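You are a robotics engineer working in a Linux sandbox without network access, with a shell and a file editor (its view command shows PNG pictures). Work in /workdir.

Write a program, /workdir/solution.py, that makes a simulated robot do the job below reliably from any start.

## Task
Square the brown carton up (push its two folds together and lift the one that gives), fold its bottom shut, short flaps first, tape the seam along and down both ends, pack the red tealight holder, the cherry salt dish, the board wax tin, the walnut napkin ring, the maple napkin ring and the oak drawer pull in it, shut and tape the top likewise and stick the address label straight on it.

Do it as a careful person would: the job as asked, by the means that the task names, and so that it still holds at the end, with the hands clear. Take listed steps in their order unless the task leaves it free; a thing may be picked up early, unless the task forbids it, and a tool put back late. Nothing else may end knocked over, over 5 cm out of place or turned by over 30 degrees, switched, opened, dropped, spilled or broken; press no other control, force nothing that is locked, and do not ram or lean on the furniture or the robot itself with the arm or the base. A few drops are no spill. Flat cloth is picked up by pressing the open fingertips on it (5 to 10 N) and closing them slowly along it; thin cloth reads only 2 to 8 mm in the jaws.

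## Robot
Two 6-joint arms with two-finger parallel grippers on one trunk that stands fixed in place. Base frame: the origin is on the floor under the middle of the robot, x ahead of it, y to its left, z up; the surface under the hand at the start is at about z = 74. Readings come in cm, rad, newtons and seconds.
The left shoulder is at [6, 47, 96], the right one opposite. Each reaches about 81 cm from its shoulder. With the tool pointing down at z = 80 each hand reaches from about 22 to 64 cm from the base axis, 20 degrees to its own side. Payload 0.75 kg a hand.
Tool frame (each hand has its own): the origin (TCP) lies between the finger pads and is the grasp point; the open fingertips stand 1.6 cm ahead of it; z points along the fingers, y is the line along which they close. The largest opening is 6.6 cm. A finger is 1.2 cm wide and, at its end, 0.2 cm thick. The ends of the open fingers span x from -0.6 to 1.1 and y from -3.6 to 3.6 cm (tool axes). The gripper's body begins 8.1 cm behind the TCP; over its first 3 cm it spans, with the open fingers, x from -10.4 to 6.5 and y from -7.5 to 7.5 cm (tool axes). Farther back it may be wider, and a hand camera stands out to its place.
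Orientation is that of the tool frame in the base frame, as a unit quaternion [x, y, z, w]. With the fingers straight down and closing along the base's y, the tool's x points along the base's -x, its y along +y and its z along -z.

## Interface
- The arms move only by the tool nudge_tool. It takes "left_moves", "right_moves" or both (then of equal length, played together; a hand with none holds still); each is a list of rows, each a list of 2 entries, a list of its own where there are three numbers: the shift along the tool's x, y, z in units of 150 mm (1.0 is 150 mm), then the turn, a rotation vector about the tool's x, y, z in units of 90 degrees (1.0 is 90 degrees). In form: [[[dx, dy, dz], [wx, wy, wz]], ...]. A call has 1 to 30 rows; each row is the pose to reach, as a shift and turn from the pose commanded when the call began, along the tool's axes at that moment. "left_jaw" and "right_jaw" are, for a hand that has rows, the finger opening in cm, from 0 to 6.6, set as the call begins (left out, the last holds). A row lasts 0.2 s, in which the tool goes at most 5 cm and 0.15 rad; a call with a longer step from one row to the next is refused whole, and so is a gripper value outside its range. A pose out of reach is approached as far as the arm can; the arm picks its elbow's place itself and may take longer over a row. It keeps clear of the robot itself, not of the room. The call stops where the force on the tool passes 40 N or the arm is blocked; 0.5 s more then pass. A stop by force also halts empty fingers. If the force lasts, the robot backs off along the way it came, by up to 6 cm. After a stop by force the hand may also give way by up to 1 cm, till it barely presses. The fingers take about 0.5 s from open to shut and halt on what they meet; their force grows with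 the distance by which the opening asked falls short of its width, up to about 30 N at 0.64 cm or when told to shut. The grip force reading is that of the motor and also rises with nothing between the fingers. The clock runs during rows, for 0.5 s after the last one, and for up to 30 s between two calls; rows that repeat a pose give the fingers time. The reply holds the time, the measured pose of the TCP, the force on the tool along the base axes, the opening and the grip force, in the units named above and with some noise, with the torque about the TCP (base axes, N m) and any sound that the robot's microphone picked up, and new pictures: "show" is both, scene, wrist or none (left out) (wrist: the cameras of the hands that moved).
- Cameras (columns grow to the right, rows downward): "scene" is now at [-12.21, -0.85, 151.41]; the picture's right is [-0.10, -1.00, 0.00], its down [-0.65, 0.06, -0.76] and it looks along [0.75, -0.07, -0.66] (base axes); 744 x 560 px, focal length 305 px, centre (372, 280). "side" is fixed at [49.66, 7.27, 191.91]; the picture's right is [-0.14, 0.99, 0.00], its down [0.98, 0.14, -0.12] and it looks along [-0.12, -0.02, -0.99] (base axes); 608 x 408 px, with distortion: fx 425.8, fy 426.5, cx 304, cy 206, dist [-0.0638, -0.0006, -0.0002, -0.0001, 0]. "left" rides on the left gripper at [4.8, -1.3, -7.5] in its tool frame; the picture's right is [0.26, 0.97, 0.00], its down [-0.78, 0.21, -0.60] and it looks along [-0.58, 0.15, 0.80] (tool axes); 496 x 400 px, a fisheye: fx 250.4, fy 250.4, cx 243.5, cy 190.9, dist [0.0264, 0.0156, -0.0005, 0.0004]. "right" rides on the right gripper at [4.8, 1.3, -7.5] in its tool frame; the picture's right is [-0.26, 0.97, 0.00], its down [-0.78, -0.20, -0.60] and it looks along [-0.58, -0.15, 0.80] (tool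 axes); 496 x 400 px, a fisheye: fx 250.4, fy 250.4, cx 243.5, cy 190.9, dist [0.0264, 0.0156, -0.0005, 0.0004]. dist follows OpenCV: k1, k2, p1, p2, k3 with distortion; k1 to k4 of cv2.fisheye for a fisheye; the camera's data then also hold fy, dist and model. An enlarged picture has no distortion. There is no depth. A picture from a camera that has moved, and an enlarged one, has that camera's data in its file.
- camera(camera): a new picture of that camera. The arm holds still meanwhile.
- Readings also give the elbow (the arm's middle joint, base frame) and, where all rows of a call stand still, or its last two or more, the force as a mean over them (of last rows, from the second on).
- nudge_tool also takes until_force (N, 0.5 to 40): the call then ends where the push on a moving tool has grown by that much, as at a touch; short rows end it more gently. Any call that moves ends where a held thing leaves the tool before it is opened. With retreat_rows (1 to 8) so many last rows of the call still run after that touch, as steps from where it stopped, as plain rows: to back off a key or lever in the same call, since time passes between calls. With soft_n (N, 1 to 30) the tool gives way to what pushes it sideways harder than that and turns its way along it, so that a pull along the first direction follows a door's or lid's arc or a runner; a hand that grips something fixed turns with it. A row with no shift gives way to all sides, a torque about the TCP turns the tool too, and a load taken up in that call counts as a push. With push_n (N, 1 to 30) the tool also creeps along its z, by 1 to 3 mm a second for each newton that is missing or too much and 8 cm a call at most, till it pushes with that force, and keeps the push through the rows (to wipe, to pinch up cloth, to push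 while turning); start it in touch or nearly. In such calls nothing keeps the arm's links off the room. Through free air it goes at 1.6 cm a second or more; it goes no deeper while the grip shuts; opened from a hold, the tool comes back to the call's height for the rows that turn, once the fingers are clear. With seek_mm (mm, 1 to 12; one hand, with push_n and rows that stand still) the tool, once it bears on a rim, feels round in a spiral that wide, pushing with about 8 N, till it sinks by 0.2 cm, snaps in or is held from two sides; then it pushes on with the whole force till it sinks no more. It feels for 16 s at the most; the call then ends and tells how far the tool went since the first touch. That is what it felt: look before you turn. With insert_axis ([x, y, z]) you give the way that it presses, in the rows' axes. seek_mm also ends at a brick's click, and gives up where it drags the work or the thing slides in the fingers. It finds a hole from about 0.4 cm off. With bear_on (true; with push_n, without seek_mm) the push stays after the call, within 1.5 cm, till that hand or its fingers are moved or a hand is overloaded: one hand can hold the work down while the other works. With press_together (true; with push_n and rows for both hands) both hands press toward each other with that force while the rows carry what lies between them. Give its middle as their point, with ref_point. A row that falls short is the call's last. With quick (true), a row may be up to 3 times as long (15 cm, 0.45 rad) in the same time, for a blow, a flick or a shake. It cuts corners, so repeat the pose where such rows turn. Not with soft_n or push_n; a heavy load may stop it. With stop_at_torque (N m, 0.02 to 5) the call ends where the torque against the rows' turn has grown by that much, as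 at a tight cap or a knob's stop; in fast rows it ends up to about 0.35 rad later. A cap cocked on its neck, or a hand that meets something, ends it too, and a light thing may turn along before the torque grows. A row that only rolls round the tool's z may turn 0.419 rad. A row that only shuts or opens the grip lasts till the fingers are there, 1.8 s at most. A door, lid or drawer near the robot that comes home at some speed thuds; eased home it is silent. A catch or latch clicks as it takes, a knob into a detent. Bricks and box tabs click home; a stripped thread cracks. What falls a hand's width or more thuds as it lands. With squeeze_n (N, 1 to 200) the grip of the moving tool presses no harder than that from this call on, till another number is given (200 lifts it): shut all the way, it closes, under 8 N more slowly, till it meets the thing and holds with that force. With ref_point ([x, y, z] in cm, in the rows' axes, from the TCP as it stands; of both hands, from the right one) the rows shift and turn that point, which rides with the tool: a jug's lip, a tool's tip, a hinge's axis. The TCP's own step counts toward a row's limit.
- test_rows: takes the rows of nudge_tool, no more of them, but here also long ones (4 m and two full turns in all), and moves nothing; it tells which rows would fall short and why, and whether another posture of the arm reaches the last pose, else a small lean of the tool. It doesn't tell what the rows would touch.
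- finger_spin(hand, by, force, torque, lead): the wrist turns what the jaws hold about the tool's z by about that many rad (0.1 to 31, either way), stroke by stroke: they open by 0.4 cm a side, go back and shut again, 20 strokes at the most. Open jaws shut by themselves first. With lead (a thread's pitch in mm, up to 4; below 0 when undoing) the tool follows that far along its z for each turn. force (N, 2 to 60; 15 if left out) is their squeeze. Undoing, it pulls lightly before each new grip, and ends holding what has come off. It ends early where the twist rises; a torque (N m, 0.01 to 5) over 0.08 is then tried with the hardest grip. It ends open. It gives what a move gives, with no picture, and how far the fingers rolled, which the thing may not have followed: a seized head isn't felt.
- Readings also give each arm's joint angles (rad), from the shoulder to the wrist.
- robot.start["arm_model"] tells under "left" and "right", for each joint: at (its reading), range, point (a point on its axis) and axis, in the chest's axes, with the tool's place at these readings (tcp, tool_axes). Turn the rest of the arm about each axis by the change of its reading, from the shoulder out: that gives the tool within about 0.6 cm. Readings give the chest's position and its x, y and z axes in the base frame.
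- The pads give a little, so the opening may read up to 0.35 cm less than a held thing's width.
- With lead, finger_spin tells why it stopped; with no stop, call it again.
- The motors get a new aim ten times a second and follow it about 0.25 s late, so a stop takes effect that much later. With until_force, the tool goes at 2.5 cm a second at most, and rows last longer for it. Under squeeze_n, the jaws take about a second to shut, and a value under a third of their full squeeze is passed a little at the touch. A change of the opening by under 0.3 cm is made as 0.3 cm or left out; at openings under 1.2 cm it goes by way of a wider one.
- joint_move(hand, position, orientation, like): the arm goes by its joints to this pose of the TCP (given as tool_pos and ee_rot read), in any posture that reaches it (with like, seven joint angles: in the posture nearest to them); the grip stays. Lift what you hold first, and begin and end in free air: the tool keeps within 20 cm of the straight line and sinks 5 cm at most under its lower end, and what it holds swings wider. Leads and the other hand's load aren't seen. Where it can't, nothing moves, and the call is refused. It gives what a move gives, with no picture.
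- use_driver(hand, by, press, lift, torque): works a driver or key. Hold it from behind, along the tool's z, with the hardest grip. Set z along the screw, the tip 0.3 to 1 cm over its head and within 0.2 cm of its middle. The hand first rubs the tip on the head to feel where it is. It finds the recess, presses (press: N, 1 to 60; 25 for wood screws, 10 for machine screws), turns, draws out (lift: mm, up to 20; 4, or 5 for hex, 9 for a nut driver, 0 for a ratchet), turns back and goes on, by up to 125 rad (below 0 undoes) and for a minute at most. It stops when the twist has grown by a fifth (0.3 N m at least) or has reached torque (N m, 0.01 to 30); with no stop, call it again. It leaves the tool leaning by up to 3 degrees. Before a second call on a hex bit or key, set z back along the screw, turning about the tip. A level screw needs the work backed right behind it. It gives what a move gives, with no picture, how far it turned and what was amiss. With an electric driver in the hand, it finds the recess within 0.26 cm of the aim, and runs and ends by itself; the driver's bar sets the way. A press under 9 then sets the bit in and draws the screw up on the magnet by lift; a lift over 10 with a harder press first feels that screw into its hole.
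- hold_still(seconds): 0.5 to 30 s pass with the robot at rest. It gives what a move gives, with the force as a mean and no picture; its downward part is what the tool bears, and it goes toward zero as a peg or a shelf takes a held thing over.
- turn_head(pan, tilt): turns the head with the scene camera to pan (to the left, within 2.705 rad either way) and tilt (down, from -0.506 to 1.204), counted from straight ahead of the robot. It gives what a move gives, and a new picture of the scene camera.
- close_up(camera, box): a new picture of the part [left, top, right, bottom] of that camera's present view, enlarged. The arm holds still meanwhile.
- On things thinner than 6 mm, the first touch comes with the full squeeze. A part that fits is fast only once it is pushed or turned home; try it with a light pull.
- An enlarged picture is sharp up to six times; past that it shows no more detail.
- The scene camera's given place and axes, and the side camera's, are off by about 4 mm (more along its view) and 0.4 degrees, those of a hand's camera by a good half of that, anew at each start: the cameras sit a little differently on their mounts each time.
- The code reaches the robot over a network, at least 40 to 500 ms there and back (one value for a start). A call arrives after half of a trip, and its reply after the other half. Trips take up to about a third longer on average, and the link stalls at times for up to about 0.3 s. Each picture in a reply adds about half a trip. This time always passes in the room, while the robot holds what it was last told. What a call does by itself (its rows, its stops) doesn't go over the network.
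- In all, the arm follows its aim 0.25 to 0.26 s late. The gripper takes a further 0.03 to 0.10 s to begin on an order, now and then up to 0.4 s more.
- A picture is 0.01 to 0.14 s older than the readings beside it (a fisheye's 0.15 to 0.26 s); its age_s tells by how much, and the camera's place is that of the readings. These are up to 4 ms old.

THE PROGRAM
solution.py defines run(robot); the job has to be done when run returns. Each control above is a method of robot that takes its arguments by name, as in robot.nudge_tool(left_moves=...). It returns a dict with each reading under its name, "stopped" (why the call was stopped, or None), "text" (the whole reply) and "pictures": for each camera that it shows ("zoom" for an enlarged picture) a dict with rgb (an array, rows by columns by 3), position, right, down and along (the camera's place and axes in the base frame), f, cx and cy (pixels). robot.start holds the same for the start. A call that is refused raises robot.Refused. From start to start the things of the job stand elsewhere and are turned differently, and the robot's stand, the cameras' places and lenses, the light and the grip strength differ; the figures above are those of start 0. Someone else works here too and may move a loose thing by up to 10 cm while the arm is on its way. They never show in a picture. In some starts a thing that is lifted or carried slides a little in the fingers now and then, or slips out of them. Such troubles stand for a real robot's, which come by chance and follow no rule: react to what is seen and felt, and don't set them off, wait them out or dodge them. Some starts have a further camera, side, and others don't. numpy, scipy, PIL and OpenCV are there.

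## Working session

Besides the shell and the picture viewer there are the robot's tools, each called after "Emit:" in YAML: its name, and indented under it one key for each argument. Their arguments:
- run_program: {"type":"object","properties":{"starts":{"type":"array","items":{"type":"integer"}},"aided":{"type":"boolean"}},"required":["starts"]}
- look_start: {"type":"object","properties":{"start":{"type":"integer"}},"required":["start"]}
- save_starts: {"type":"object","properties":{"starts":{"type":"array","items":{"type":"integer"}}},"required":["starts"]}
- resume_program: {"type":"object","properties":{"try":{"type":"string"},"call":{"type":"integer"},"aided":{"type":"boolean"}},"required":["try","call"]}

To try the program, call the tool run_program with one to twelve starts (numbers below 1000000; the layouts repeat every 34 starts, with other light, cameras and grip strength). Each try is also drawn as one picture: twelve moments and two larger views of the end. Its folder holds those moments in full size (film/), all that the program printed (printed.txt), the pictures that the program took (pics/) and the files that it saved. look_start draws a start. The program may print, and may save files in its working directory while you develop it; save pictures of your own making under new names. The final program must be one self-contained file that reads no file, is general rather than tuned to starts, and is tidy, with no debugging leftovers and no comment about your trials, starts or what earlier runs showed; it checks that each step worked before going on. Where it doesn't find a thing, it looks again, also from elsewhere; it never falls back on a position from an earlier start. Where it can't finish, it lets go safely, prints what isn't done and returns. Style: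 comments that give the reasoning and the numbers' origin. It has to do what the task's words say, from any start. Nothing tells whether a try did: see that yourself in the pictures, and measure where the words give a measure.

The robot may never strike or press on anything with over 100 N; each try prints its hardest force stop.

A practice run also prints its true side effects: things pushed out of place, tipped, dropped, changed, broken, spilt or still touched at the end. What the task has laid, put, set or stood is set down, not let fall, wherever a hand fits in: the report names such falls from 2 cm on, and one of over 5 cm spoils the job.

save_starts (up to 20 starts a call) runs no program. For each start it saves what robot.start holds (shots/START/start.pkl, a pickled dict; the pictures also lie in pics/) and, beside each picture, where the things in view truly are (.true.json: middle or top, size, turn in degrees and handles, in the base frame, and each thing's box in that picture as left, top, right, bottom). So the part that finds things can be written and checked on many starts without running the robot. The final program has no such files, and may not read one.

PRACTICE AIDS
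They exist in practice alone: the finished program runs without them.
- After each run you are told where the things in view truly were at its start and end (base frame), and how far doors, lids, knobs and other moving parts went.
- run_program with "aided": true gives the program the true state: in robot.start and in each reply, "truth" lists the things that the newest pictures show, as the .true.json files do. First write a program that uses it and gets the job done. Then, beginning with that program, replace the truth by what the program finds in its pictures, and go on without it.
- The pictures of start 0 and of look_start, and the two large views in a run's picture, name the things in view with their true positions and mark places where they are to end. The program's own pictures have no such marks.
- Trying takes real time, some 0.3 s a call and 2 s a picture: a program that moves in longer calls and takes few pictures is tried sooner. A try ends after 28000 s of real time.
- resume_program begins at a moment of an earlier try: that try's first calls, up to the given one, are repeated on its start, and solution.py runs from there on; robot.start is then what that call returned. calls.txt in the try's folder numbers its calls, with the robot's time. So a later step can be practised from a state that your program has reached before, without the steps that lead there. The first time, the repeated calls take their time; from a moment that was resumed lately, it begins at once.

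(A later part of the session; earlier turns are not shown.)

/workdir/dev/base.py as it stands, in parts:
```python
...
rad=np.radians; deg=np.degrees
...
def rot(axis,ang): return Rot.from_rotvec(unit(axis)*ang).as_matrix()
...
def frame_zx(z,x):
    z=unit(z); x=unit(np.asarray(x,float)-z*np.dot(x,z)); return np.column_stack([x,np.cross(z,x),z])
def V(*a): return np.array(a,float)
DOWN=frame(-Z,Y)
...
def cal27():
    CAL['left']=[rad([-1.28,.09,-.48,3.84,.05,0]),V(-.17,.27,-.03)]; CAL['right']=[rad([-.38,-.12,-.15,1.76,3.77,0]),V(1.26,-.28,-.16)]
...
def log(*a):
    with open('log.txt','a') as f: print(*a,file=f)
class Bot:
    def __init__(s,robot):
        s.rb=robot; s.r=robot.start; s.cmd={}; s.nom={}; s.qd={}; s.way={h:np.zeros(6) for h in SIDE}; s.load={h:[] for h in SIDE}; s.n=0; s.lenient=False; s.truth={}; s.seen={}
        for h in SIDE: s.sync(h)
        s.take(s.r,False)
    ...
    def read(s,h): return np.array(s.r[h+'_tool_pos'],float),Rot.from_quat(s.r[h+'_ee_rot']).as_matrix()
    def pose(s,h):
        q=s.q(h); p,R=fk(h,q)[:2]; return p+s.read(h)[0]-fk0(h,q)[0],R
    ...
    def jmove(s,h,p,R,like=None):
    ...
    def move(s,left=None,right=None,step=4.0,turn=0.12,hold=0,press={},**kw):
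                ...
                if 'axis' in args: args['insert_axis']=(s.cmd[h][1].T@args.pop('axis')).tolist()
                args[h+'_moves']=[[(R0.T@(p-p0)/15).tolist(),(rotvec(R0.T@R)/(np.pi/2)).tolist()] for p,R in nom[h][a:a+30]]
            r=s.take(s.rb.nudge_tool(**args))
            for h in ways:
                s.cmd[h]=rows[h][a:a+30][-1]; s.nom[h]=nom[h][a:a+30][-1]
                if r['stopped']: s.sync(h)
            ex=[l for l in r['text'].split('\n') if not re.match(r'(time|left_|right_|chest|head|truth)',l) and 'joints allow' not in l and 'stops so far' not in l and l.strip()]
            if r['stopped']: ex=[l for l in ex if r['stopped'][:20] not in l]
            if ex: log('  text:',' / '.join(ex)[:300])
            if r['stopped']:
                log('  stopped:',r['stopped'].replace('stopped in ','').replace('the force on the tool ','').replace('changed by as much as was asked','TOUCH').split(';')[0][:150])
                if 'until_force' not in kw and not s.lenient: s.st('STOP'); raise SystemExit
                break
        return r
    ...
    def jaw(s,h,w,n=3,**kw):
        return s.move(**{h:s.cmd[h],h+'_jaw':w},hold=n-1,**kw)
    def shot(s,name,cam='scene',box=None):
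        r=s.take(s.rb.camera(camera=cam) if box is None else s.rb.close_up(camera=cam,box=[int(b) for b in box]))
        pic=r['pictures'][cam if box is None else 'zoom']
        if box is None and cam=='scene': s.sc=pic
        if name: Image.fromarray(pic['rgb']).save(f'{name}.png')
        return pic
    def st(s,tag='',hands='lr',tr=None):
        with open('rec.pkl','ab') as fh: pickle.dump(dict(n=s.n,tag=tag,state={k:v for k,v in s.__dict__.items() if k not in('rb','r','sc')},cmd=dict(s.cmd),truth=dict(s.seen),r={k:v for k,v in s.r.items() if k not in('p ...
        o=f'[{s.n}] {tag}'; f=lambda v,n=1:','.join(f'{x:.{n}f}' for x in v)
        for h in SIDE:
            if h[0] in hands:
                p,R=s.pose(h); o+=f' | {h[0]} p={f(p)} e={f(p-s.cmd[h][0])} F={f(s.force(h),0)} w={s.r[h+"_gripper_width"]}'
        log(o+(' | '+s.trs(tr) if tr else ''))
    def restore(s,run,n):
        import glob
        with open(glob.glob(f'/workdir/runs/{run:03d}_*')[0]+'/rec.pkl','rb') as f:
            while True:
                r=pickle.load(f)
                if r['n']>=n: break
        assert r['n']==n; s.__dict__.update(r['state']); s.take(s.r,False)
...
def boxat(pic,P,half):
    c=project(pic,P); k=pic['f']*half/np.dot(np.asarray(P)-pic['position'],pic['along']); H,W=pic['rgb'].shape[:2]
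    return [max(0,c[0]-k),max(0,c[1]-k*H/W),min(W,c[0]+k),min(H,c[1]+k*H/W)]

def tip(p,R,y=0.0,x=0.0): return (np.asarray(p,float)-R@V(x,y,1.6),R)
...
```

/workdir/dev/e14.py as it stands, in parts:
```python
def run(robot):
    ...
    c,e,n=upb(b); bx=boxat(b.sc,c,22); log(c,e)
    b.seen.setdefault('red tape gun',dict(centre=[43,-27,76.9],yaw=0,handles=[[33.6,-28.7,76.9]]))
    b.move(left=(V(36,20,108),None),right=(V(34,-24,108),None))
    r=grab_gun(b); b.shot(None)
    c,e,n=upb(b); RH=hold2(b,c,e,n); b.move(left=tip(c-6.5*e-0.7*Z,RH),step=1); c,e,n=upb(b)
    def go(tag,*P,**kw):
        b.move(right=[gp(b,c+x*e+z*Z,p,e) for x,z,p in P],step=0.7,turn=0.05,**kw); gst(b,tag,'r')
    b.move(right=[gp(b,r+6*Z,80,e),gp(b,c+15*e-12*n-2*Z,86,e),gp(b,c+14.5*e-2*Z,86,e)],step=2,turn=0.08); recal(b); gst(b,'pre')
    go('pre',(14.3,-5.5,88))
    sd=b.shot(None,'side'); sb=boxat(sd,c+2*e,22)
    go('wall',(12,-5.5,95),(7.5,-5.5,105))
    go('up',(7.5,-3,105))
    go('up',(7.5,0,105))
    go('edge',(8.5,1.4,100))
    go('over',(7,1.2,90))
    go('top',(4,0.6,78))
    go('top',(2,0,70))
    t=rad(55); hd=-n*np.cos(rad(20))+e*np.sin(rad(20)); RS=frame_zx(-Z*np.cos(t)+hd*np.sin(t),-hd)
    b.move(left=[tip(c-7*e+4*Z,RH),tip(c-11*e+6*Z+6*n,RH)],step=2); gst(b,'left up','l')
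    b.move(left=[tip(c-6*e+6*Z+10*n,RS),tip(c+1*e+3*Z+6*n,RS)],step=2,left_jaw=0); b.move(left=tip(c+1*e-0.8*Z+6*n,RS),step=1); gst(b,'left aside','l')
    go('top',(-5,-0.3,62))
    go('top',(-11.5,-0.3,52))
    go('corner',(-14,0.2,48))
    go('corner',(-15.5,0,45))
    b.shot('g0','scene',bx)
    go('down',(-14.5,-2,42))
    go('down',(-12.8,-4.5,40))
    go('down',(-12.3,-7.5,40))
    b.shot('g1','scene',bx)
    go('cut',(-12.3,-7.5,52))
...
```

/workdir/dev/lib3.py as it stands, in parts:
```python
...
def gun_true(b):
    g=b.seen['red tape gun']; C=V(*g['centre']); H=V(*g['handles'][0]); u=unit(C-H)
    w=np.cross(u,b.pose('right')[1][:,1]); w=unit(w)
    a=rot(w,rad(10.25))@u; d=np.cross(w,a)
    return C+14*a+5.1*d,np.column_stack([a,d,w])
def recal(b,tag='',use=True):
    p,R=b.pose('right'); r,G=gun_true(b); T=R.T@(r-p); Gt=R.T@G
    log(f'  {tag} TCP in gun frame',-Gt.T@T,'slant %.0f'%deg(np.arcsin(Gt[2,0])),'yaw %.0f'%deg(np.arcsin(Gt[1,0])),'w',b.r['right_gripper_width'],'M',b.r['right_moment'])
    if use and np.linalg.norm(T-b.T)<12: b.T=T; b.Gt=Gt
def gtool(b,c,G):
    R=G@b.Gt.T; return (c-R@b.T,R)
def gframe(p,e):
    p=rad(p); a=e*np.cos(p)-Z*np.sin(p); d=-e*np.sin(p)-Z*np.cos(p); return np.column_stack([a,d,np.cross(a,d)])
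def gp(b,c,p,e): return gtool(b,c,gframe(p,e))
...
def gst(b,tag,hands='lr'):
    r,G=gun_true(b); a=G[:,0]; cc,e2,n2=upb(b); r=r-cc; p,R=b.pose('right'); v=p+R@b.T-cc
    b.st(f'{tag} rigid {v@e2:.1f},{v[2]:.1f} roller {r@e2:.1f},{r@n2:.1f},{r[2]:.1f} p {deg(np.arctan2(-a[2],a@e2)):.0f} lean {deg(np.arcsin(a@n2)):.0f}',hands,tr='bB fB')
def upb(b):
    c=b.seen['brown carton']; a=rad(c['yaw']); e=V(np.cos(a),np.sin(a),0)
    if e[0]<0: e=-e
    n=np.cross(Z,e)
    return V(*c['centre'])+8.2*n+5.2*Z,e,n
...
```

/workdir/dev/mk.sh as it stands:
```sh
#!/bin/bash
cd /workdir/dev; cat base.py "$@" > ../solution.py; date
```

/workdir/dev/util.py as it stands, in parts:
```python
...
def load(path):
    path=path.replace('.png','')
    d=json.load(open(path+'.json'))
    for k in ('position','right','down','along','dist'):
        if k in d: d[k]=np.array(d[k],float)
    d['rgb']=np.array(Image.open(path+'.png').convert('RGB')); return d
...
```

View /tmp/m.png

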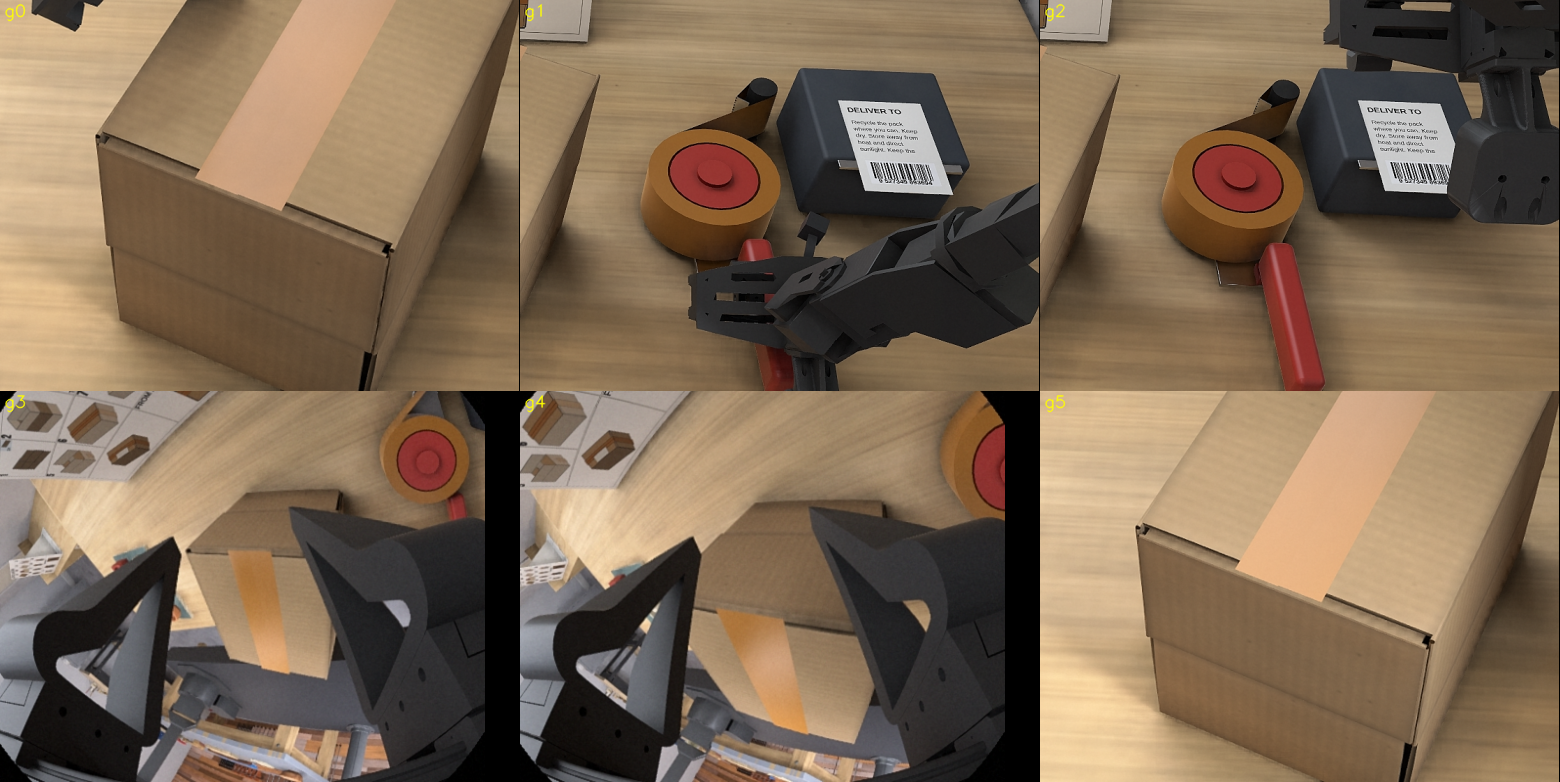

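```bash
cd /workdir; cat runs/046_start27/log.txt | cut -c1-250 | tail -32; grep -n "def run" -A32 runs/046_start27/solution.py | tail -24;  rm -f /tmp/m.png; python3 dev/util.py 2 600 'runs/046_start27/g*.png'
```

```text
[38.67 -2.6  92.3 ] [ 0.93 -0.37  0.  ]
[8] gripped | r p=37.3,-28.8,76.1 e=-0.1,-0.1,-0.2 F=-1,0,3 w=2.17
  grip TCP in gun frame [-19.72  -3.45   0.77] slant 30 yaw -1 w 2.17 M [-0.14, -0.36, -0.17]
  up 2 TCP in gun frame [-19.63  -3.3    0.65] slant 26 yaw -3 w 2.17 M [-0.1, -0.02, 0.0]
  up 5 TCP in gun frame [-19.87  -3.42   0.66] slant 26 yaw -2 w 2.17 M [-0.03, 0.06, 0.07]
  up 10 TCP in gun frame [-20.04  -3.45   0.77] slant 31 yaw -1 w 2.17 M [-0.07, 0.17, -0.07]
[14] above | l p=31.5,0.7,100.5 e=-0.2,0.5,-1.0 F=-2,4,-1 w=6.58 | C [35.6, -10.2, 87.1] yaw -22 tilt 90 bB=50 fB=52
[15] hold | l p=31.7,-0.1,94.4 e=0.0,-0.3,0.9 F=-1,-0,10 w=6.48 | C [35.5, -10.2, 87.1] yaw -22 tilt 90 bB=88 fB=87
   TCP in gun frame [-20.05  -3.25   0.82] slant 31 yaw -2 w 2.17 M [0.11, -0.09, -0.05]
[16] pre roller 16.1,-0.9,-6.0 p 105 lean -2 | l p=31.7,-0.0,94.3 e=0.0,-0.3,0.8 F=-0,-1,10 w=6.48 | r p=61.5,-11.2,104.7 e=-0.1,-0.1,-2.1 F=-9,-4,-5 w=2.17 | C [35.5, -10.2, 87.1] yaw -22 tilt 90 bB=89 fB=88
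[17] pre roller 14.6,-1.1,-8.1 p 107 lean -3 | l p=31.7,-0.0,94.3 e=0.0,-0.3,0.8 F=-0,-1,10 w=6.48 | r p=60.9,-10.6,102.3 e=0.4,-0.0,-4.0 F=10,4,-4 w=2.17 | C [35.5, -10.2, 87.1] yaw -22 tilt 90 bB=89 fB=88
[19] wall roller 12.7,-1.5,-8.3 p 103 lean -2 | l p=31.7,-0.0,94.2 e=0.0,-0.2,0.7 F=-1,-0,10 w=6.48 | r p=57.4,-10.2,102.8 e=-0.3,-0.8,-3.5 F=12,3,-4 w=2.17 | C [35.5, -10.2, 87.1] yaw -22 tilt 90 bB=90 fB=89
  text: heard: rip
[21] up roller 12.6,-1.1,-4.5 p 96 lean -1 | l p=31.7,-0.0,94.2 e=0.0,-0.2,0.7 F=-2,0,10 w=6.48 | r p=55.3,-9.1,107.5 e=-2.4,0.3,-4.3 F=6,-2,-7 w=2.32 | C [35.5, -10.2, 87.1] yaw -22 tilt 90 bB=90 fB=89
  text: heard: rip, rip
[23] over roller 12.4,-0.8,-1.2 p 75 lean -2 | l p=31.6,-0.1,94.2 e=-0.1,-0.4,0.6 F=-2,-0,12 w=6.5 | r p=48.1,-5.9,111.4 e=-2.1,0.5,-3.4 F=12,2,-3 w=2.46 | C [35.3, -10.3, 87.2] yaw -23 tilt 90 bB=90 fB=90
[24] top roller 13.1,-0.1,-1.1 p 45 lean -1 | l p=31.4,-0.2,94.2 e=-0.3,-0.5,0.6 F=-1,-1,12 w=6.5 | r p=39.9,-2.4,107.7 e=0.1,-0.2,-7.3 F=12,1,4 w=2.86 | C [35.0, -10.5, 87.1] yaw -24 tilt 90 bB=90 fB=90
   TCP in gun frame [-20.1   -3.32   0.72] slant 28 yaw -21 w 2.86 M [-0.51, -1.86, 0.24]
284:def run(robot):
285-    cal27(); b=Bot(robot)
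286-    b.shot(None); b.shot(None,'side')
287-    c,e,n=upb(b); bx=boxat(b.sc,c,22); log(c,e)
288-    b.seen.setdefault('red tape gun',dict(centre=[43,-27,76.9],yaw=0,handles=[[33.6,-28.7,76.9]]))
289-    b.move(left=(V(36,20,108),None),right=(V(34,-24,108),None))
290-    r=grab_gun(b); b.shot(None)
291-    c,e,n=upb(b); RH=hold2(b,c,e,n); c,e,n=upb(b)
292-    b.move(right=[gp(b,r+6*Z,80,e),gp(b,c+17*e-10*n-4*Z,100,e),gp(b,c+16*e-4*Z,105,e)],step=2,turn=0.08); recal(b); gst(b,'pre')
293-    b.move(right=gp(b,c+15*e-4.5*Z,105,e),step=1); gst(b,'pre')
294-    sd=b.shot(None,'side'); sb=boxat(sd,c+6*e,22)
295-    b.move(right=gp(b,c+12*e-4.5*Z,105,e),step=1,hold=10,push_n=5,axis=-e,bear_on=True); gst(b,'wall')
296-    b.shot('g0','side',sb)
297-    b.move(right=gp(b,c+12*e+1*Z,105,e),step=0.5,push_n=5,axis=-e,bear_on=True); gst(b,'up')
298-    b.shot('g1','side',sb)
299-    b.move(right=[gp(b,c+11.5*e+2.5*Z,100,e),gp(b,c+9*e+2.5*Z,90,e)],step=0.5,turn=0.05); gst(b,'over')
300-    b.move(right=[gp(b,c+3*e+2.5*Z,75,e)],step=0.5,push_n=8,axis=-Z,bear_on=True); gst(b,'top')
301-    b.shot('g2','side',sb); b.shot('g3','scene',bx); recal(b,use=False)
4
```

View /tmp/m.png

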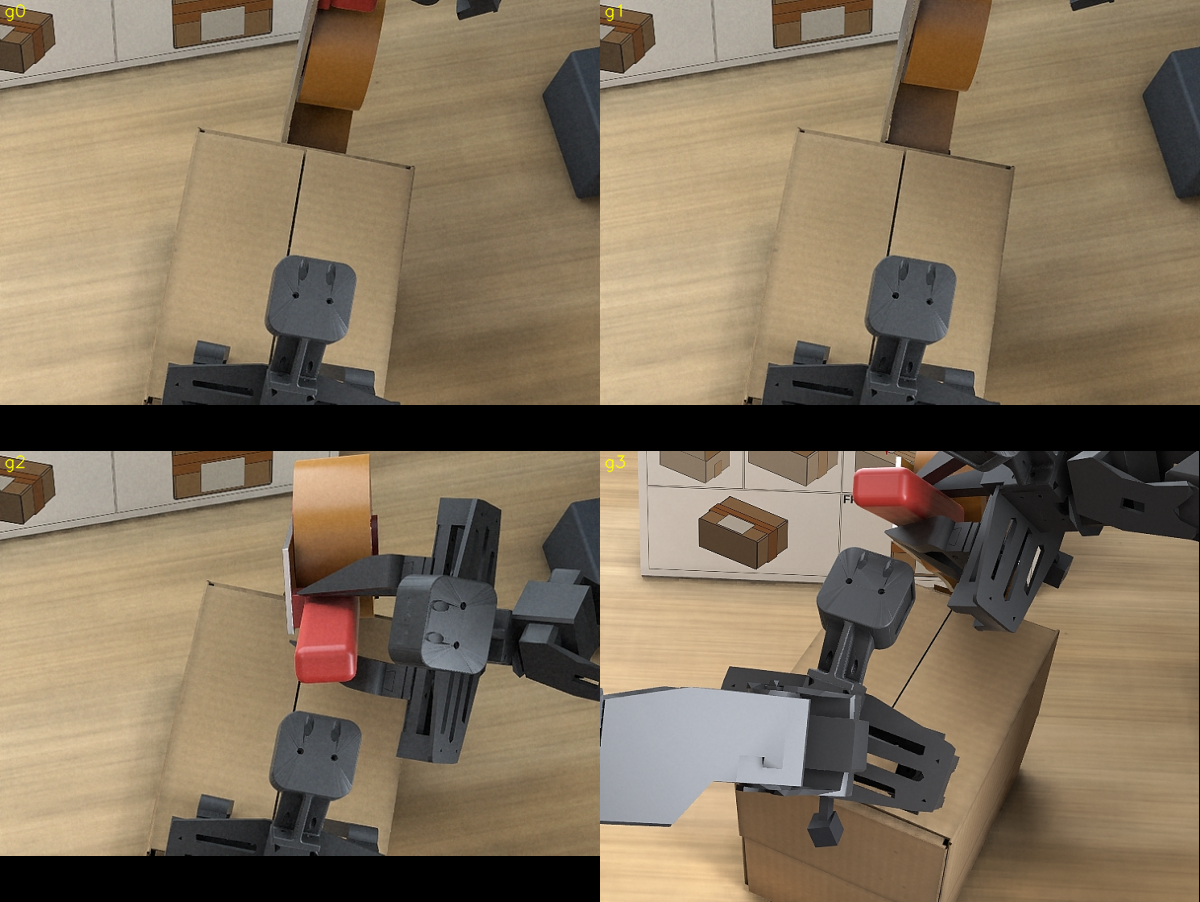

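```bash
cd /workdir/dev
python3 - <<'EOF'
s=open('e14.py').read()
a=s.index("    go('pre',(14.3"); z=s.index("    go('top',(4,0.6")
s=s[:a]+"""    go('pre',(14.3,-7.5,88))
    sd=b.shot(None,'side'); sb=boxat(sd,c+2*e,22)
    go('wall',(12,-7.5,95),(7.5,-7.5,105))
    go('up',(7.5,-6,105))
    go('up',(6.5,-5.5,107),(6.5,-4.5,107))
    go('up',(5.5,-4,109),(5.5,-3,109))
    go('up',(4.5,-2.5,111),(4.5,-1.5,111))
    go('up',(4.5,0.5,111))
    go('edge',(6.5,1.6,105))
    go('over',(6,1.2,90))
"""+s[z:]
a=s.index("    go('top',(-11.5")
s=s[:a]+"""    go('top',(-11,-0.3,48))
    go('corner',(-12.2,-0.5,38))
    go('corner',(-12.5,-1.5,33))
    go('down',(-11.5,-2.5,30))
    go('down',(-10.8,-4,30))
    go('down',(-10,-5.5,30))
    go('down',(-9.2,-7,30))
    go('off',(-13.5,-7,30))
    go('off',(-15,-7,30))
    go('off',(-16.5,-7,30))
    go('off',(-18,-7,30))
    go('off',(-21,-7,30))
    b.move(right=[gp(b,c-19*e-3*Z,70,e),gp(b,c-17*e-22*n-1*Z,70,e)],step=2); b.shot('g0','scene',boxat(b.sc,c-8*e-5*Z,14)); gst(b,'away')
    b.move(left=[(b.cmd['left'][0]+8*Z,None),(V(36,22,106),DOWN)])
    put_gun(b)
    R=frame_zx(-Z*0.9+n*0.4,e); b.jmove('right',c+19*e-6*n+12*Z,R)
    b.move(right=(c+17*e-3*n+2*Z,R)); b.shot('g4','right'); b.st('look')
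"""
open('e14.py','w').write(s)
s=open('lib3.py').read()
s+='''def put_gun(b):
    way=b.gun_way[::-1]
    b.move(right=way[0],step=2)
    b.move(right=way,step=1.5,turn=0.07); b.load['right']=[]
    b.jaw('right',5,n=4); p,R=b.cmd['right']; b.move(right=[(p+10*Z,R),(p+28*Z,R)]); b.st('gun back','r')
'''
open('lib3.py','w').write(s)
EOF
./mk.sh lib2.py lib3.py e14.py; python3 mock.py 39 29
```

```text
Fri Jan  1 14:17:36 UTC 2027
mock ok
```

Emit:
resume_program:
  try: "039_start27"
  call: 75
  aided: true

```text
start 27: the program ran to its end; ended at 293 s after 56 calls; force stops 0; side effects: none; picture: runs/052_start27/film.png
truly, at the start (base frame, cm): brown carton middle [37.0, 18.4, 74.2], turned -89.0 degrees; red tealight holder middle [51.9, 47.2, 76.9], turned -100.0 degrees; brown carton inside top [32.6, 18.3, 82.3], turned -89.0 degrees; cherry salt dish middle [33.2, 41.6, 76.7], turned -100.0 degrees; board wax tin middle [50.4, 38.6, 76.3], turned -100.0 degrees; walnut napkin ring middle [34.8, 50.3, 76.7], turned -100.0 degrees; maple napkin ring middle [41.8, 40.1, 76.7], turned -100.0 degrees; oak drawer pull middle [43.4, 48.7, 76.9], turned -100.0 degrees; address label middle [49.7, -41.0, 81.5], turned -90.0 degrees; brown carton back bottom flap middle [28.3, 2.2, 75.1], turned to 0.0 degrees (shut 90.0, open 0.0); brown carton back wall middle [37.4, 2.4, 75.1], turned to 178.0 degrees (shut 90.0, open 0.0); brown carton back top flap middle [46.5, 2.6, 75.1], turned to 0.0 degrees (shut 90.0, open 0.0); brown carton front bottom flap middle [27.9, 18.2, 74.2], turned to 0.0 degrees (shut 90.0, open 0.0); brown carton left bottom flap middle [28.2, 21.2, 74.8], turned to 0.0 degrees (shut 90.0, open 0.0); brown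 carton left wall middle [37.0, 21.4, 74.8], turned to 2.0 degrees (shut 90.0, open 0.0); brown carton front top flap middle [46.2, 18.6, 74.2], turned to 0.0 degrees (shut 90.0, open 0.0)
truly, at the end (base frame, cm): brown carton middle [35.6, -10.0, 87.1], turned -22.0 degrees; red tealight holder middle [51.9, 47.2, 76.9], turned -100.0 degrees; brown carton inside top [38.7, -2.4, 91.6], turned -22.0 degrees; cherry salt dish middle [33.2, 41.6, 76.7], turned -100.0 degrees; board wax tin middle [50.4, 38.6, 76.3], turned -100.0 degrees; walnut napkin ring middle [34.8, 50.3, 76.7], turned -100.0 degrees; maple napkin ring middle [41.8, 40.1, 76.7], turned -100.0 degrees; oak drawer pull middle [43.4, 48.7, 76.9], turned -100.0 degrees; address label middle [49.7, -41.0, 81.5], turned -90.0 degrees; brown carton right wall middle [49.0, -6.7, 87.1], turned to 90.1 degrees (shut 90.0, open 0.0); brown carton right bottom flap middle [45.2, -5.1, 91.8], turned to 90.1 degrees (shut 90.0, open 0.0); brown carton front bottom flap middle [37.1, -6.3, 92.2], turned to 90.2 degrees (shut 90.0, open 0.0); brown carton right top flap middle [49.0, -6.7, 78.4], turned to -0.0 degrees (shut 90.0, open 0.0); brown carton back bottom flap middle [40.2, 1.4, 92.2], turned to 90.3 degrees (shut 90.0, open 0.0); brown carton back wall middle [41.7, 5.2, 87.1], turned to 89.9 degrees (shut 90.0, open 0.0); brown carton front top flap middle [35.6, -10.0, 78.0], turned to 0.9 degrees (shut 90.0, open 0.0)
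truly, parts that move: brown carton back bottom flap turns from 90 (shut) to 0 (open) degrees: 0 at the start, 0 to 90.3 on the way, 90.3 at the end; brown carton back wall turns from 90 (shut) to 0 (open) degrees: 178 at the start, 89.6 to 178 on the way, 89.9 at the end; brown carton back top flap turns from 90 (shut) to 0 (open) degrees: 0 at the start, 0 to 0 on the way, 0 at the end; brown carton front bottom flap turns from 90 (shut) to 0 (open) degrees: 0 at the start, 0 to 90.3 on the way, 90.2 at the end; brown carton left bottom flap turns from 90 (shut) to 0 (open) degrees: 0 at the start, 0 to 90.1 on the way, 90 at the end; brown carton left wall turns from 90 (shut) to 0 (open) degrees: 2 at the start, 2 to 90.4 on the way, 90.1 at the end; brown carton front top flap turns from 90 (shut) to 0 (open) degrees: 0 at the start, 0 to 2.1 on the way, 0.9 at the end; brown carton right bottom flap turns from 90 (shut) to 0 (open) degrees: 89.8 at the start, 89.8 to 90.1 on the way, 90.1 at the end
```

```bash
cd /workdir; dev/L 330 | tail -n +12 | sed 's/| C \[/[/; s/ tilt 90//'; rm -f /tmp/m.png; python3 dev/util.py 2 520 'g*.png'
```

```text
[17] pre rigid 14.4,-2.1 roller 14.4,0.2,-2.1 p 87 lean 0 | l p=31.8,-0.2,94.2 e=0.1,-0.4,1.3 F=-2,1,14 w=6.48 | r p=54.1,-8.2,110.2 e=-0.1,0.1,-0.2 F=-6,-3,-6 w=2.17 [35.5, -10.2, 87.1] yaw -22 bB=90 fB=89
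[18] pre rigid 14.1,-7.7 roller 14.1,-0.1,-7.7 p 88 lean -0 | r p=54.4,-8.4,104.5 e=-0.0,-0.0,-0.2 F=1,-0,-2 w=2.17 [35.5, -10.2, 87.1] yaw -22 bB=90 fB=89
[20] wall rigid 10.7,-8.0 roller 12.7,-0.7,-8.8 p 95 lean 1 | r p=54.9,-9.6,103.1 e=1.4,-1.6,-0.0 F=5,-2,-2 w=2.27 [35.5, -10.2, 87.1] yaw -22 bB=90 fB=89
[21] up rigid 10.6,-6.7 roller 12.6,-1.0,-7.5 p 95 lean 0 | r p=54.8,-9.6,104.5 e=1.4,-1.7,-0.2 F=4,-1,-7 w=2.28 [35.5, -10.2, 87.1] yaw -22 bB=90 fB=89
[22] up rigid 10.2,-5.3 roller 12.6,-1.0,-6.3 p 94 lean 0 | r p=54.7,-9.5,105.7 e=1.6,-1.7,-0.1 F=5,-1,-8 w=2.32 [35.5, -10.2, 87.1] yaw -22 bB=90 fB=89
[23] up rigid 9.5,-3.9 roller 12.6,-1.2,-5.1 p 94 lean -0 | r p=54.4,-9.5,107.0 e=1.6,-1.8,-0.1 F=5,-2,-7 w=2.39 [35.5, -10.2, 87.1] yaw -22 bB=90 fB=89
[24] up rigid 8.8,-2.7 roller 12.7,-1.4,-4.3 p 93 lean -1 | r p=54.1,-9.4,107.9 e=1.8,-1.9,-0.2 F=6,-0,-8 w=2.48 [35.5, -10.2, 87.1] yaw -22 bB=90 fB=89
[25] up rigid 8.7,-0.5 roller 12.8,-1.6,-2.0 p 93 lean -1 | r p=54.2,-9.5,110.2 e=1.8,-1.9,0.0 F=6,-2,-7 w=2.48 [35.5, -10.2, 87.1] yaw -22 bB=90 fB=89
[26] edge rigid 8.6,1.2 roller 12.7,-0.8,-0.2 p 91 lean -1 | r p=53.6,-8.6,112.1 e=1.1,-1.0,-0.1 F=4,-0,-6 w=2.49 [35.5, -10.2, 87.1] yaw -22 bB=90 fB=89
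[27] over rigid 7.8,1.1 roller 11.9,-0.9,0.8 p 76 lean -2 | r p=48.3,-6.3,113.4 e=0.9,-0.8,0.0 F=7,3,-1 w=2.48 [35.5, -10.2, 87.1] yaw -22 bB=90 fB=90
  text: heard: rip
[28] top rigid 4.5,1.6 roller 4.7,-0.7,1.4 p 77 lean -2 | r p=41.8,-3.4,114.0 e=0.2,-0.2,1.0 F=4,4,2 w=2.17 [35.5, -10.2, 87.1] yaw -22 bB=90 fB=90
  text: heard: rip
[29] top rigid 2.9,1.6 roller 3.2,-0.7,1.4 p 67 lean -2 | r p=37.4,-1.7,113.5 e=0.2,-0.2,1.4 F=3,5,3 w=2.17 [35.5, -10.2, 87.1] yaw -22 bB=90 fB=90
[30] left up rigid 2.8,1.6 roller 3.0,-0.7,1.4 p 68 lean -1 | l p=29.8,7.4,99.7 e=0.1,-0.1,0.2 F=0,-4,-0 w=6.58 [35.6, -10.0, 87.1] yaw -22 bB=90 fB=90
[32] left aside rigid 2.8,1.6 roller 2.9,-0.7,1.4 p 68 lean -1 | l p=42.0,3.5,94.0 e=0.2,-0.4,1.5 F=1,-2,12 w=0.0 [35.6, -10.0, 87.1] yaw -22 bB=90 fB=90
  text: heard: rip, rip
[33] top rigid -3.0,1.4 roller -2.4,-0.9,1.4 p 56 lean -2 | r p=28.7,2.0,112.2 e=0.5,-0.2,1.1 F=0,0,6 w=2.18 [35.6, -10.0, 87.1] yaw -22 bB=90 fB=90
  text: heard: rip, rip
[34] top rigid -9.8,1.2 roller -9.2,-0.8,1.4 p 43 lean -2 | r p=18.9,6.2,109.8 e=0.3,0.1,0.9 F=2,-5,-1 w=2.18 [35.6, -10.0, 87.1] yaw -22 bB=90 fB=90
  text: heard: rip
[35] corner rigid -11.3,1.1 roller -10.7,-0.8,1.3 p 33 lean -2 | r p=15.1,7.8,107.5 e=0.3,0.1,0.9 F=0,-4,-1 w=2.18 [35.6, -10.0, 87.1] yaw -22 bB=90 fB=90
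[36] corner rigid -11.6,0.9 roller -11.1,-0.5,1.2 p 27 lean -2 | r p=13.5,8.5,105.7 e=0.1,0.3,1.3 F=1,-4,2 w=2.18 [35.6, -10.0, 87.1] yaw -22 bB=90 fB=90
[37] down rigid -12.9,-2.8 roller -12.7,-1.2,-3.0 p 32 lean -2 | r p=12.7,8.3,102.7 e=-1.0,0.2,0.1 F=-2,2,-2 w=2.17 [35.6, -10.0, 87.1] yaw -22 bB=90 fB=90
[38] down rigid -12.8,-4.4 roller -12.6,-0.9,-4.5 p 32 lean -1 | r p=12.8,8.1,101.2 e=-1.6,0.3,0.1 F=-3,2,-3 w=2.18 [35.6, -10.0, 87.1] yaw -22 bB=90 fB=90
[39] down rigid -12.4,-6.0 roller -12.6,-0.8,-6.5 p 34 lean -1 | r p=13.2,7.9,99.7 e=-1.9,0.4,0.1 F=-4,1,-2 w=2.23 [35.6, -10.0, 87.1] yaw -22 bB=90 fB=90
[40] down rigid -11.9,-7.6 roller -12.7,-0.7,-8.6 p 36 lean -1 | r p=13.7,7.7,98.2 e=-2.1,0.4,0.1 F=-3,2,-2 w=2.27 [35.6, -10.0, 87.1] yaw -22 bB=90 fB=90
[41] off rigid -13.6,-7.3 roller -14.3,-1.6,-8.3 p 35 lean -4 | r p=11.8,8.7,98.0 e=0.0,-0.2,-0.1 F=2,-4,-3 w=2.27 [35.6, -10.0, 87.1] yaw -22 bB=90 fB=90
[42] off rigid -15.1,-7.3 roller -15.8,-1.7,-8.4 p 34 lean -4 | r p=10.5,9.3,97.9 e=0.0,-0.1,-0.1 F=2,-5,-3 w=2.25 [35.6, -10.0, 87.1] yaw -22 bB=90 fB=90
  text: heard: snap
[43] off rigid -16.6,-7.4 roller -17.4,-1.7,-8.4 p 34 lean -4 | r p=9.1,9.9,97.9 e=0.1,-0.1,-0.2 F=1,-4,-3 w=2.25 [35.6, -10.0, 87.1] yaw -22 bB=90 fB=90
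[44] off rigid -18.2,-7.4 roller -18.9,-1.7,-8.4 p 34 lean -4 | r p=7.7,10.4,97.9 e=0.0,-0.1,-0.2 F=2,-5,-3 w=2.25 [35.6, -10.0, 87.1] yaw -22 bB=90 fB=90
[45] off rigid -20.7,-6.9 roller -21.4,-1.6,-7.9 p 33 lean -4 | r p=5.1,11.6,98.1 e=0.2,-0.1,-0.0 F=2,-5,-3 w=2.25 [35.6, -10.0, 87.1] yaw -22 bB=90 fB=90
[47] away rigid -16.6,-0.8 roller -17.2,-22.5,-1.2 p 71 lean -1 | l p=42.0,3.5,94.0 e=0.2,-0.4,1.6 F=1,1,13 w=0.0 | r p=11.6,-14.7,111.2 e=0.2,-0.0,0.1 F=-1,3,-3 w=2.23 [35.6, -10.0, 87.1] yaw -22 bB=90 fB=90
[53] gun back | r p=37.3,-28.7,104.3 e=-0.1,-0.1,-0.0 F=0,-0,-2 w=4.98
[56] look | l p=36.1,22.0,106.2 e=0.1,0.0,0.2 F=-1,0,-1 w=0.0 | r p=53.1,-11.6,94.4 e=-0.1,0.1,0.1 F=1,0,1 w=4.98
2
```

View /tmp/m.png

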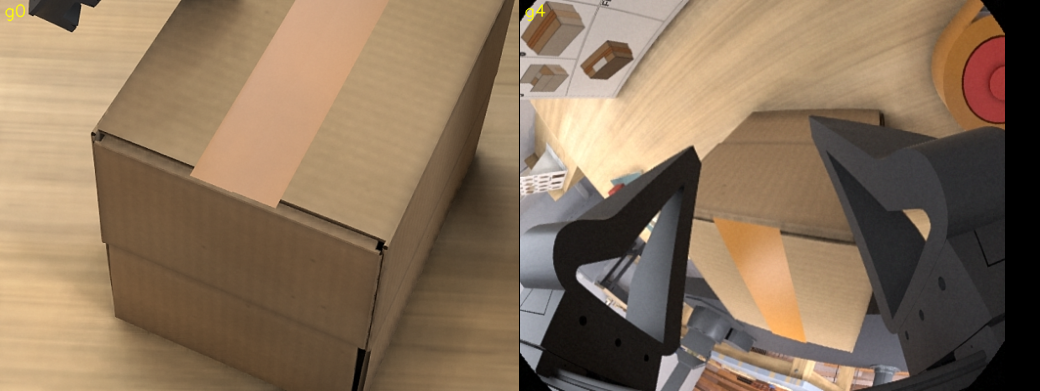

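```bash
cd /workdir/dev; python3 - <<'EOF'
s=open('base.py').read()
s=s.replace("            if ex: log('  text:'","            s.heard+=[w.strip() for l in ex if l.startswith('heard') for w in l[6:].split(',')]\n            if s.quiet: ex=[l for l in ex if not l.startswith('heard')]\n            if ex: log('  text:'").replace("s.lenient=False;","s.lenient=False; s.quiet=False; s.heard=[];")
open('base.py','w').write(s)
EOF
cat > e17.py <<'EOF'
def run(robot):
    cal27(); b=Bot(robot); b.restore(52,45); b.quiet=True
    b.shot(None); b.shot(None,'side')
    c,e,n=upb(b); recal(b)
    def go(*P,**kw):
        b.heard=[]; b.move(right=[gp(b,c+x*e+z*Z+y*n,p,e) for x,z,p,y in P],**dict(dict(step=2,turn=0.1),**kw)); return ''.join(w[0] for w in b.heard)
    def state():
        r,G=gun_true(b); a=G[:,0]; r=r-c
        return f'({r@e:.1f},{r[2]:.1f}) p{deg(np.arctan2(-a[2],a@e)):.0f} w{b.r["right_gripper_width"]} yaw{deg(np.arcsin(G[:,2]@e)):.0f} lean{deg(np.arcsin(G[2,2])):.0f}'
    def probe(x,z,N,T,p,i,y=0,steps=(3,4.5,6,9,12)):
        P=V(x,z); N=V(*N); T=V(*T)
        go((*(P+2*N),p,y)); o=f'N{N} p{p} i{i}: '
        o+=go((*(P-i*N),p,y),step=0.7); o+=state()
        o+=' roll:'+go((*(P-i*N+3*T),p,y),step=0.7); o+=state()
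        for d in steps: o+=f' {d}:'+go((*(P+d*N+3*T),p,y))
        log(o)
    probe(-12.6,-2,(-1,0),(0,-1),30,2.0)
    go((-16,2,15,0)); probe(-12.6,-1.5,(-1,0),(0,-1),12,2.0,steps=(4.5,8))
    go((-16,5,40,0),(-8,6,70,-2))
    for x,p,i in [(4,70,0.25),(4,70,0.5),(4,70,0.9),(-3,100,0.9),(-5,115,1.1),(-7,125,1.4)]:
        go((x,8,p,-2)); probe(x,1.4,(0,1),(-1,0),p,i,-2)
    b.shot('g0','scene',boxat(b.sc,c,18))
    b.st('end')
EOF
./mk.sh lib2.py lib3.py e17.py; python3 mock.py 52 45; tail -3 /tmp/mock/log.txt
```

```text
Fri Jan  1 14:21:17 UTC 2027
mock ok
N[0. 1.] p115 i1.1: (-18.3,0.6) p21 w2.25 yaw-23 lean-63 roll:(-19.3,-1.7) p24 w2.25 yaw-22 lean-66 3: 4.5: 6: 9: 12:
N[0. 1.] p125 i1.4: (-15.7,5.7) p13 w2.25 yaw-9 lean-12 roll:(-15.9,5.5) p13 w2.25 yaw-12 lean-18 3: 4.5: 6: 9: 12:
[117] end | l p=42.0,3.5,94.0 e=0.2,-0.4,1.6 F=1,-0,13 w=0.0 | r p=42.2,-5.3,120.3 e=0.2,-0.0,-0.0 F=2,-5,-3 w=2.25
```

Emit:
resume_program:
  try: "052_start27"
  call: 120
  aided: true

```text
start 27: the program ran to its end; ended at 360 s after 72 calls; force stops 0; side effects: carton back bottom is still touched; order gun is still touched; picture: runs/053_start27/film.png
truly, at the start (base frame, cm): brown carton middle [37.0, 18.4, 74.2], turned -89.0 degrees; red tealight holder middle [51.9, 47.2, 76.9], turned -100.0 degrees; brown carton inside top [32.6, 18.3, 82.3], turned -89.0 degrees; cherry salt dish middle [33.2, 41.6, 76.7], turned -100.0 degrees; board wax tin middle [50.4, 38.6, 76.3], turned -100.0 degrees; walnut napkin ring middle [34.8, 50.3, 76.7], turned -100.0 degrees; maple napkin ring middle [41.8, 40.1, 76.7], turned -100.0 degrees; oak drawer pull middle [43.4, 48.7, 76.9], turned -100.0 degrees; address label middle [49.7, -41.0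, 81.5], turned -90.0 degrees; brown carton back bottom flap middle [28.3, 2.2, 75.1], turned to 0.0 degrees (shut 90.0, open 0.0); brown carton back wall middle [37.4, 2.4, 75.1], turned to 178.0 degrees (shut 90.0, open 0.0); brown carton back top flap middle [46.5, 2.6, 75.1], turned to 0.0 degrees (shut 90.0, open 0.0); brown carton front bottom flap middle [27.9, 18.2, 74.2], turned to 0.0 degrees (shut 90.0, open 0.0); brown carton left bottom flap middle [28.2, 21.2, 74.8], turned to 0.0 degrees (shut 90.0, open 0.0); brown carton left wall middle [37.0, 21.4, 74.8], turned to 2.0 degrees (shut 90.0, open 0.0); brown carton front top flap middle [46.2, 18.6, 74.2], turned to 0.0 degrees (shut 90.0, open 0.0)
truly, at the end (base frame, cm): brown carton middle [36.5, -10.7, 87.1], turned -20.0 degrees; red tealight holder middle [51.9, 47.2, 76.9], turned -100.0 degrees; brown carton inside top [39.4, -3.0, 91.6], turned -20.0 degrees; cherry salt dish middle [33.2, 41.6, 76.7], turned -100.0 degrees; board wax tin middle [50.4, 38.6, 76.3], turned -100.0 degrees; walnut napkin ring middle [34.8, 50.3, 76.7], turned -100.0 degrees; maple napkin ring middle [41.8, 40.1, 76.7], turned -100.0 degrees; oak drawer pull middle [43.4, 48.7, 76.9], turned -100.0 degrees; address label middle [49.7, -41.0, 81.5], turned -90.0 degrees; brown carton back bottom flap middle [40.8, 0.9, 92.2], turned to 90.3 degrees (shut 90.0, open 0.0); brown carton back wall middle [42.2, 4.7, 87.1], turned to 89.8 degrees (shut 90.0, open 0.0); red tape gun middle [41.5, -6.0, 113.6], turned 160.0 degrees; brown carton right bottom flap middle [46.0, -5.5, 91.8], turned to 90.0 degrees (shut 90.0, open 0.0); brown carton left bottom flap middle [32.7, -0.5, 91.8], turned to 90.0 degrees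 (shut 90.0, open 0.0); brown carton front bottom flap middle [38.0, -6.9, 92.2], turned to 90.0 degrees (shut 90.0, open 0.0); brown carton right wall middle [49.8, -6.9, 87.1], turned to 90.2 degrees (shut 90.0, open 0.0)
truly, parts that move: brown carton back bottom flap turns from 90 (shut) to 0 (open) degrees: 0 at the start, 0 to 90.3 on the way, 90.3 at the end; brown carton back wall turns from 90 (shut) to 0 (open) degrees: 178 at the start, 89.6 to 178 on the way, 89.8 at the end; brown carton back top flap turns from 90 (shut) to 0 (open) degrees: 0 at the start, 0 to 0 on the way, 0 at the end; brown carton front bottom flap turns from 90 (shut) to 0 (open) degrees: 0 at the start, 0 to 90.2 on the way, 90 at the end; brown carton left bottom flap turns from 90 (shut) to 0 (open) degrees: 0 at the start, 0 to 90 on the way, 90 at the end; brown carton left wall turns from 90 (shut) to 0 (open) degrees: 2 at the start, 2 to 90.4 on the way, 90.2 at the end; brown carton front top flap turns from 90 (shut) to 0 (open) degrees: 0 at the start, 0 to 2.1 on the way, 2.1 at the end; brown carton right bottom flap turns from 90 (shut) to 0 (open) degrees: 89.8 at the start, 89.8 to 90 on the way, 90 at the end
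```

```bash
cd /workdir; dev/L 330 | sed 's/| C \[/[/; s/ tilt 90//'; rm -f /tmp/m.png; python3 dev/util.py 1 620 'g*.png'
```

```text
runs/053_start27
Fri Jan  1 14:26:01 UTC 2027
   TCP in gun frame [-21.07  -3.16   0.96] slant 38 yaw 5 w 2.37 M [0.2, 0.21, 0.23]
  text: right hand out of reach, approached as far as the arm can: row 2 (row 2: the arm would meet the robot's body; short by 0.9 cm and 0.0 rad)
N[-1.  0.] p30 i2.0: (-12.7,-2.2) p32 w2.37 yaw0 lean1 roll:r(-12.7,-5.3) p32 w2.37 yaw-0 lean1 3: 4.5: 6: 9:s 12:
N[-1.  0.] p12 i2.0: r(-12.5,-1.5) p13 w2.37 yaw0 lean2 roll:r(-11.9,-4.6) p13 w2.35 yaw2 lean2 4.5: 8:
N[0. 1.] p70 i0.25: (6.2,1.4) p67 w2.24 yaw0 lean-0 roll:(3.8,1.4) p65 w2.18 yaw-0 lean0 3: 4.5: 6: 9: 12:
N[0. 1.] p70 i0.5: (6.9,1.4) p65 w2.18 yaw-0 lean2 roll:(4.0,1.4) p65 w2.18 yaw-1 lean2 3: 4.5: 6: 9: 12:
N[0. 1.] p70 i0.9: (7.2,1.4) p64 w2.18 yaw-1 lean3 roll:(4.7,1.4) p63 w2.18 yaw-1 lean1 3: 4.5: 6: 9: 12:
N[0. 1.] p100 i0.9: r(-0.2,1.4) p95 w2.17 yaw1 lean3 roll:r(-2.8,1.5) p94 w2.16 yaw2 lean3 3: 4.5: 6: 9: 12:s
N[0. 1.] p115 i1.1: r(-3.8,1.4) p114 w2.18 yaw2 lean1 roll:(-6.3,1.3) p113 w2.21 yaw2 lean-0 3: 4.5: 6: 9: 12:s
N[0. 1.] p125 i1.4: r(-6.5,1.5) p127 w2.23 yaw2 lean-0 roll:r(-9.4,1.4) p126 w2.24 yaw2 lean-0 3: 4.5: 6: 9: 12:s
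[117] end | l p=41.9,3.4,94.0 e=0.1,-0.5,1.5 F=-0,-0,12 w=0.0 | r p=43.5,-5.6,120.9 e=1.0,-0.3,-0.3 F=-4,-4,-9 w=2.17
1
```

View /tmp/m.png

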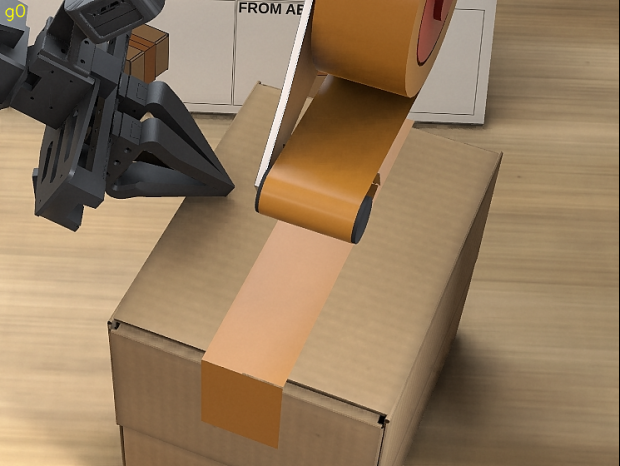

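```bash
cd /workdir/dev
cat > e17.py <<'EOF'
def run(robot):
    cal27(); b=Bot(robot); b.restore(52,18); b.heard=[]; b.quiet=True
    b.shot(None); b.shot(None,'side')
    c,e,n=upb(b); recal(b); RH=b.cmd['left'][1]
    def state():
        r,G=gun_true(b); a=G[:,0]; r=r-c
        return f'({r@e:.1f},{r@n:.1f},{r[2]:.1f}) p{deg(np.arctan2(-a[2],a@e)):.0f} w{b.r["right_gripper_width"]} yaw{deg(np.arcsin(G[:,2]@e)):.0f} lean{deg(np.arcsin(G[2,2])):.0f} e={b.pose("right")[0]-b.cmd["right"][0]}'
    def go(*P,yaw=0,**kw):
        b.heard=[]; b.move(right=[gtool(b,c+x*e+z*Z,rot(Z,-rad(yaw))@gframe(p,e)) for x,z,p in P],**dict(dict(step=0.7,turn=0.05),**kw)); h=''.join(w[0] for w in b.heard)
        b.st(f'{P[-1]} y{yaw} {h} '+state(),''); return h
    for p,x,yaw in [(105,7.5,5),(105,7.5,-5),(113,7.5,0),(113,7.5,5),(118,6,5)]:
        h=go((12,-6,95),(x,-6,p),yaw=yaw)+go((x,-3.5,p),yaw=yaw)
        if h: break
        go((13.5,-4,90),(13.8,-6,88))
    go((x,0.3,p),yaw=yaw)
    go((8.5,1.6,102),yaw=yaw/2)
    go((6.5,1.2,90))
    go((4,0.4,78))
    go((2,0,70))
    t=rad(55); hd=-n*np.cos(rad(20))+e*np.sin(rad(20)); RS=frame_zx(-Z*np.cos(t)+hd*np.sin(t),-hd)
    b.move(left=[tip(c-7*e+4*Z,RH),tip(c-11*e+6*Z+6*n,RH)],step=2)
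    b.move(left=[tip(c-6*e+6*Z+10*n,RS),tip(c+1*e+3*Z+6*n,RS)],step=2,left_jaw=0); b.move(left=tip(c+1*e-0.8*Z+6*n,RS),step=1)
    go((-5,0,60))
    go((-11,0,45))
    go((-12.5,0,38))
    go((-13.5,0,34))
    go((-13,-0.8,32))
    go((-10.3,-0.8,30))
    go((-10.3,-3,30))
    go((-10.3,-5.5,30))
    go((-14,-5.5,32))
    go((-16,0,60),(-16,6,70),step=2)
    b.move(right=[gp(b,c-17*e-22*n+3*Z,70,e)],step=2); b.shot('g0','scene',boxat(b.sc,c-8*e-5*Z,14)); gst(b,'away')
    b.move(left=[(b.cmd['left'][0]+8*Z,None),(V(36,22,106),DOWN)])
    put_gun(b)
    R=frame_zx(-Z*0.9+n*0.4,e); b.jmove('right',c+19*e-6*n+12*Z,R)
    b.move(right=(c+17*e-3*n+2*Z,R)); b.shot('g4','right'); b.st('look')
EOF
./mk.sh lib2.py lib3.py e17.py; python3 mock.py 52 18
```

```text
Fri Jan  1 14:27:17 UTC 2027
mock ok
```

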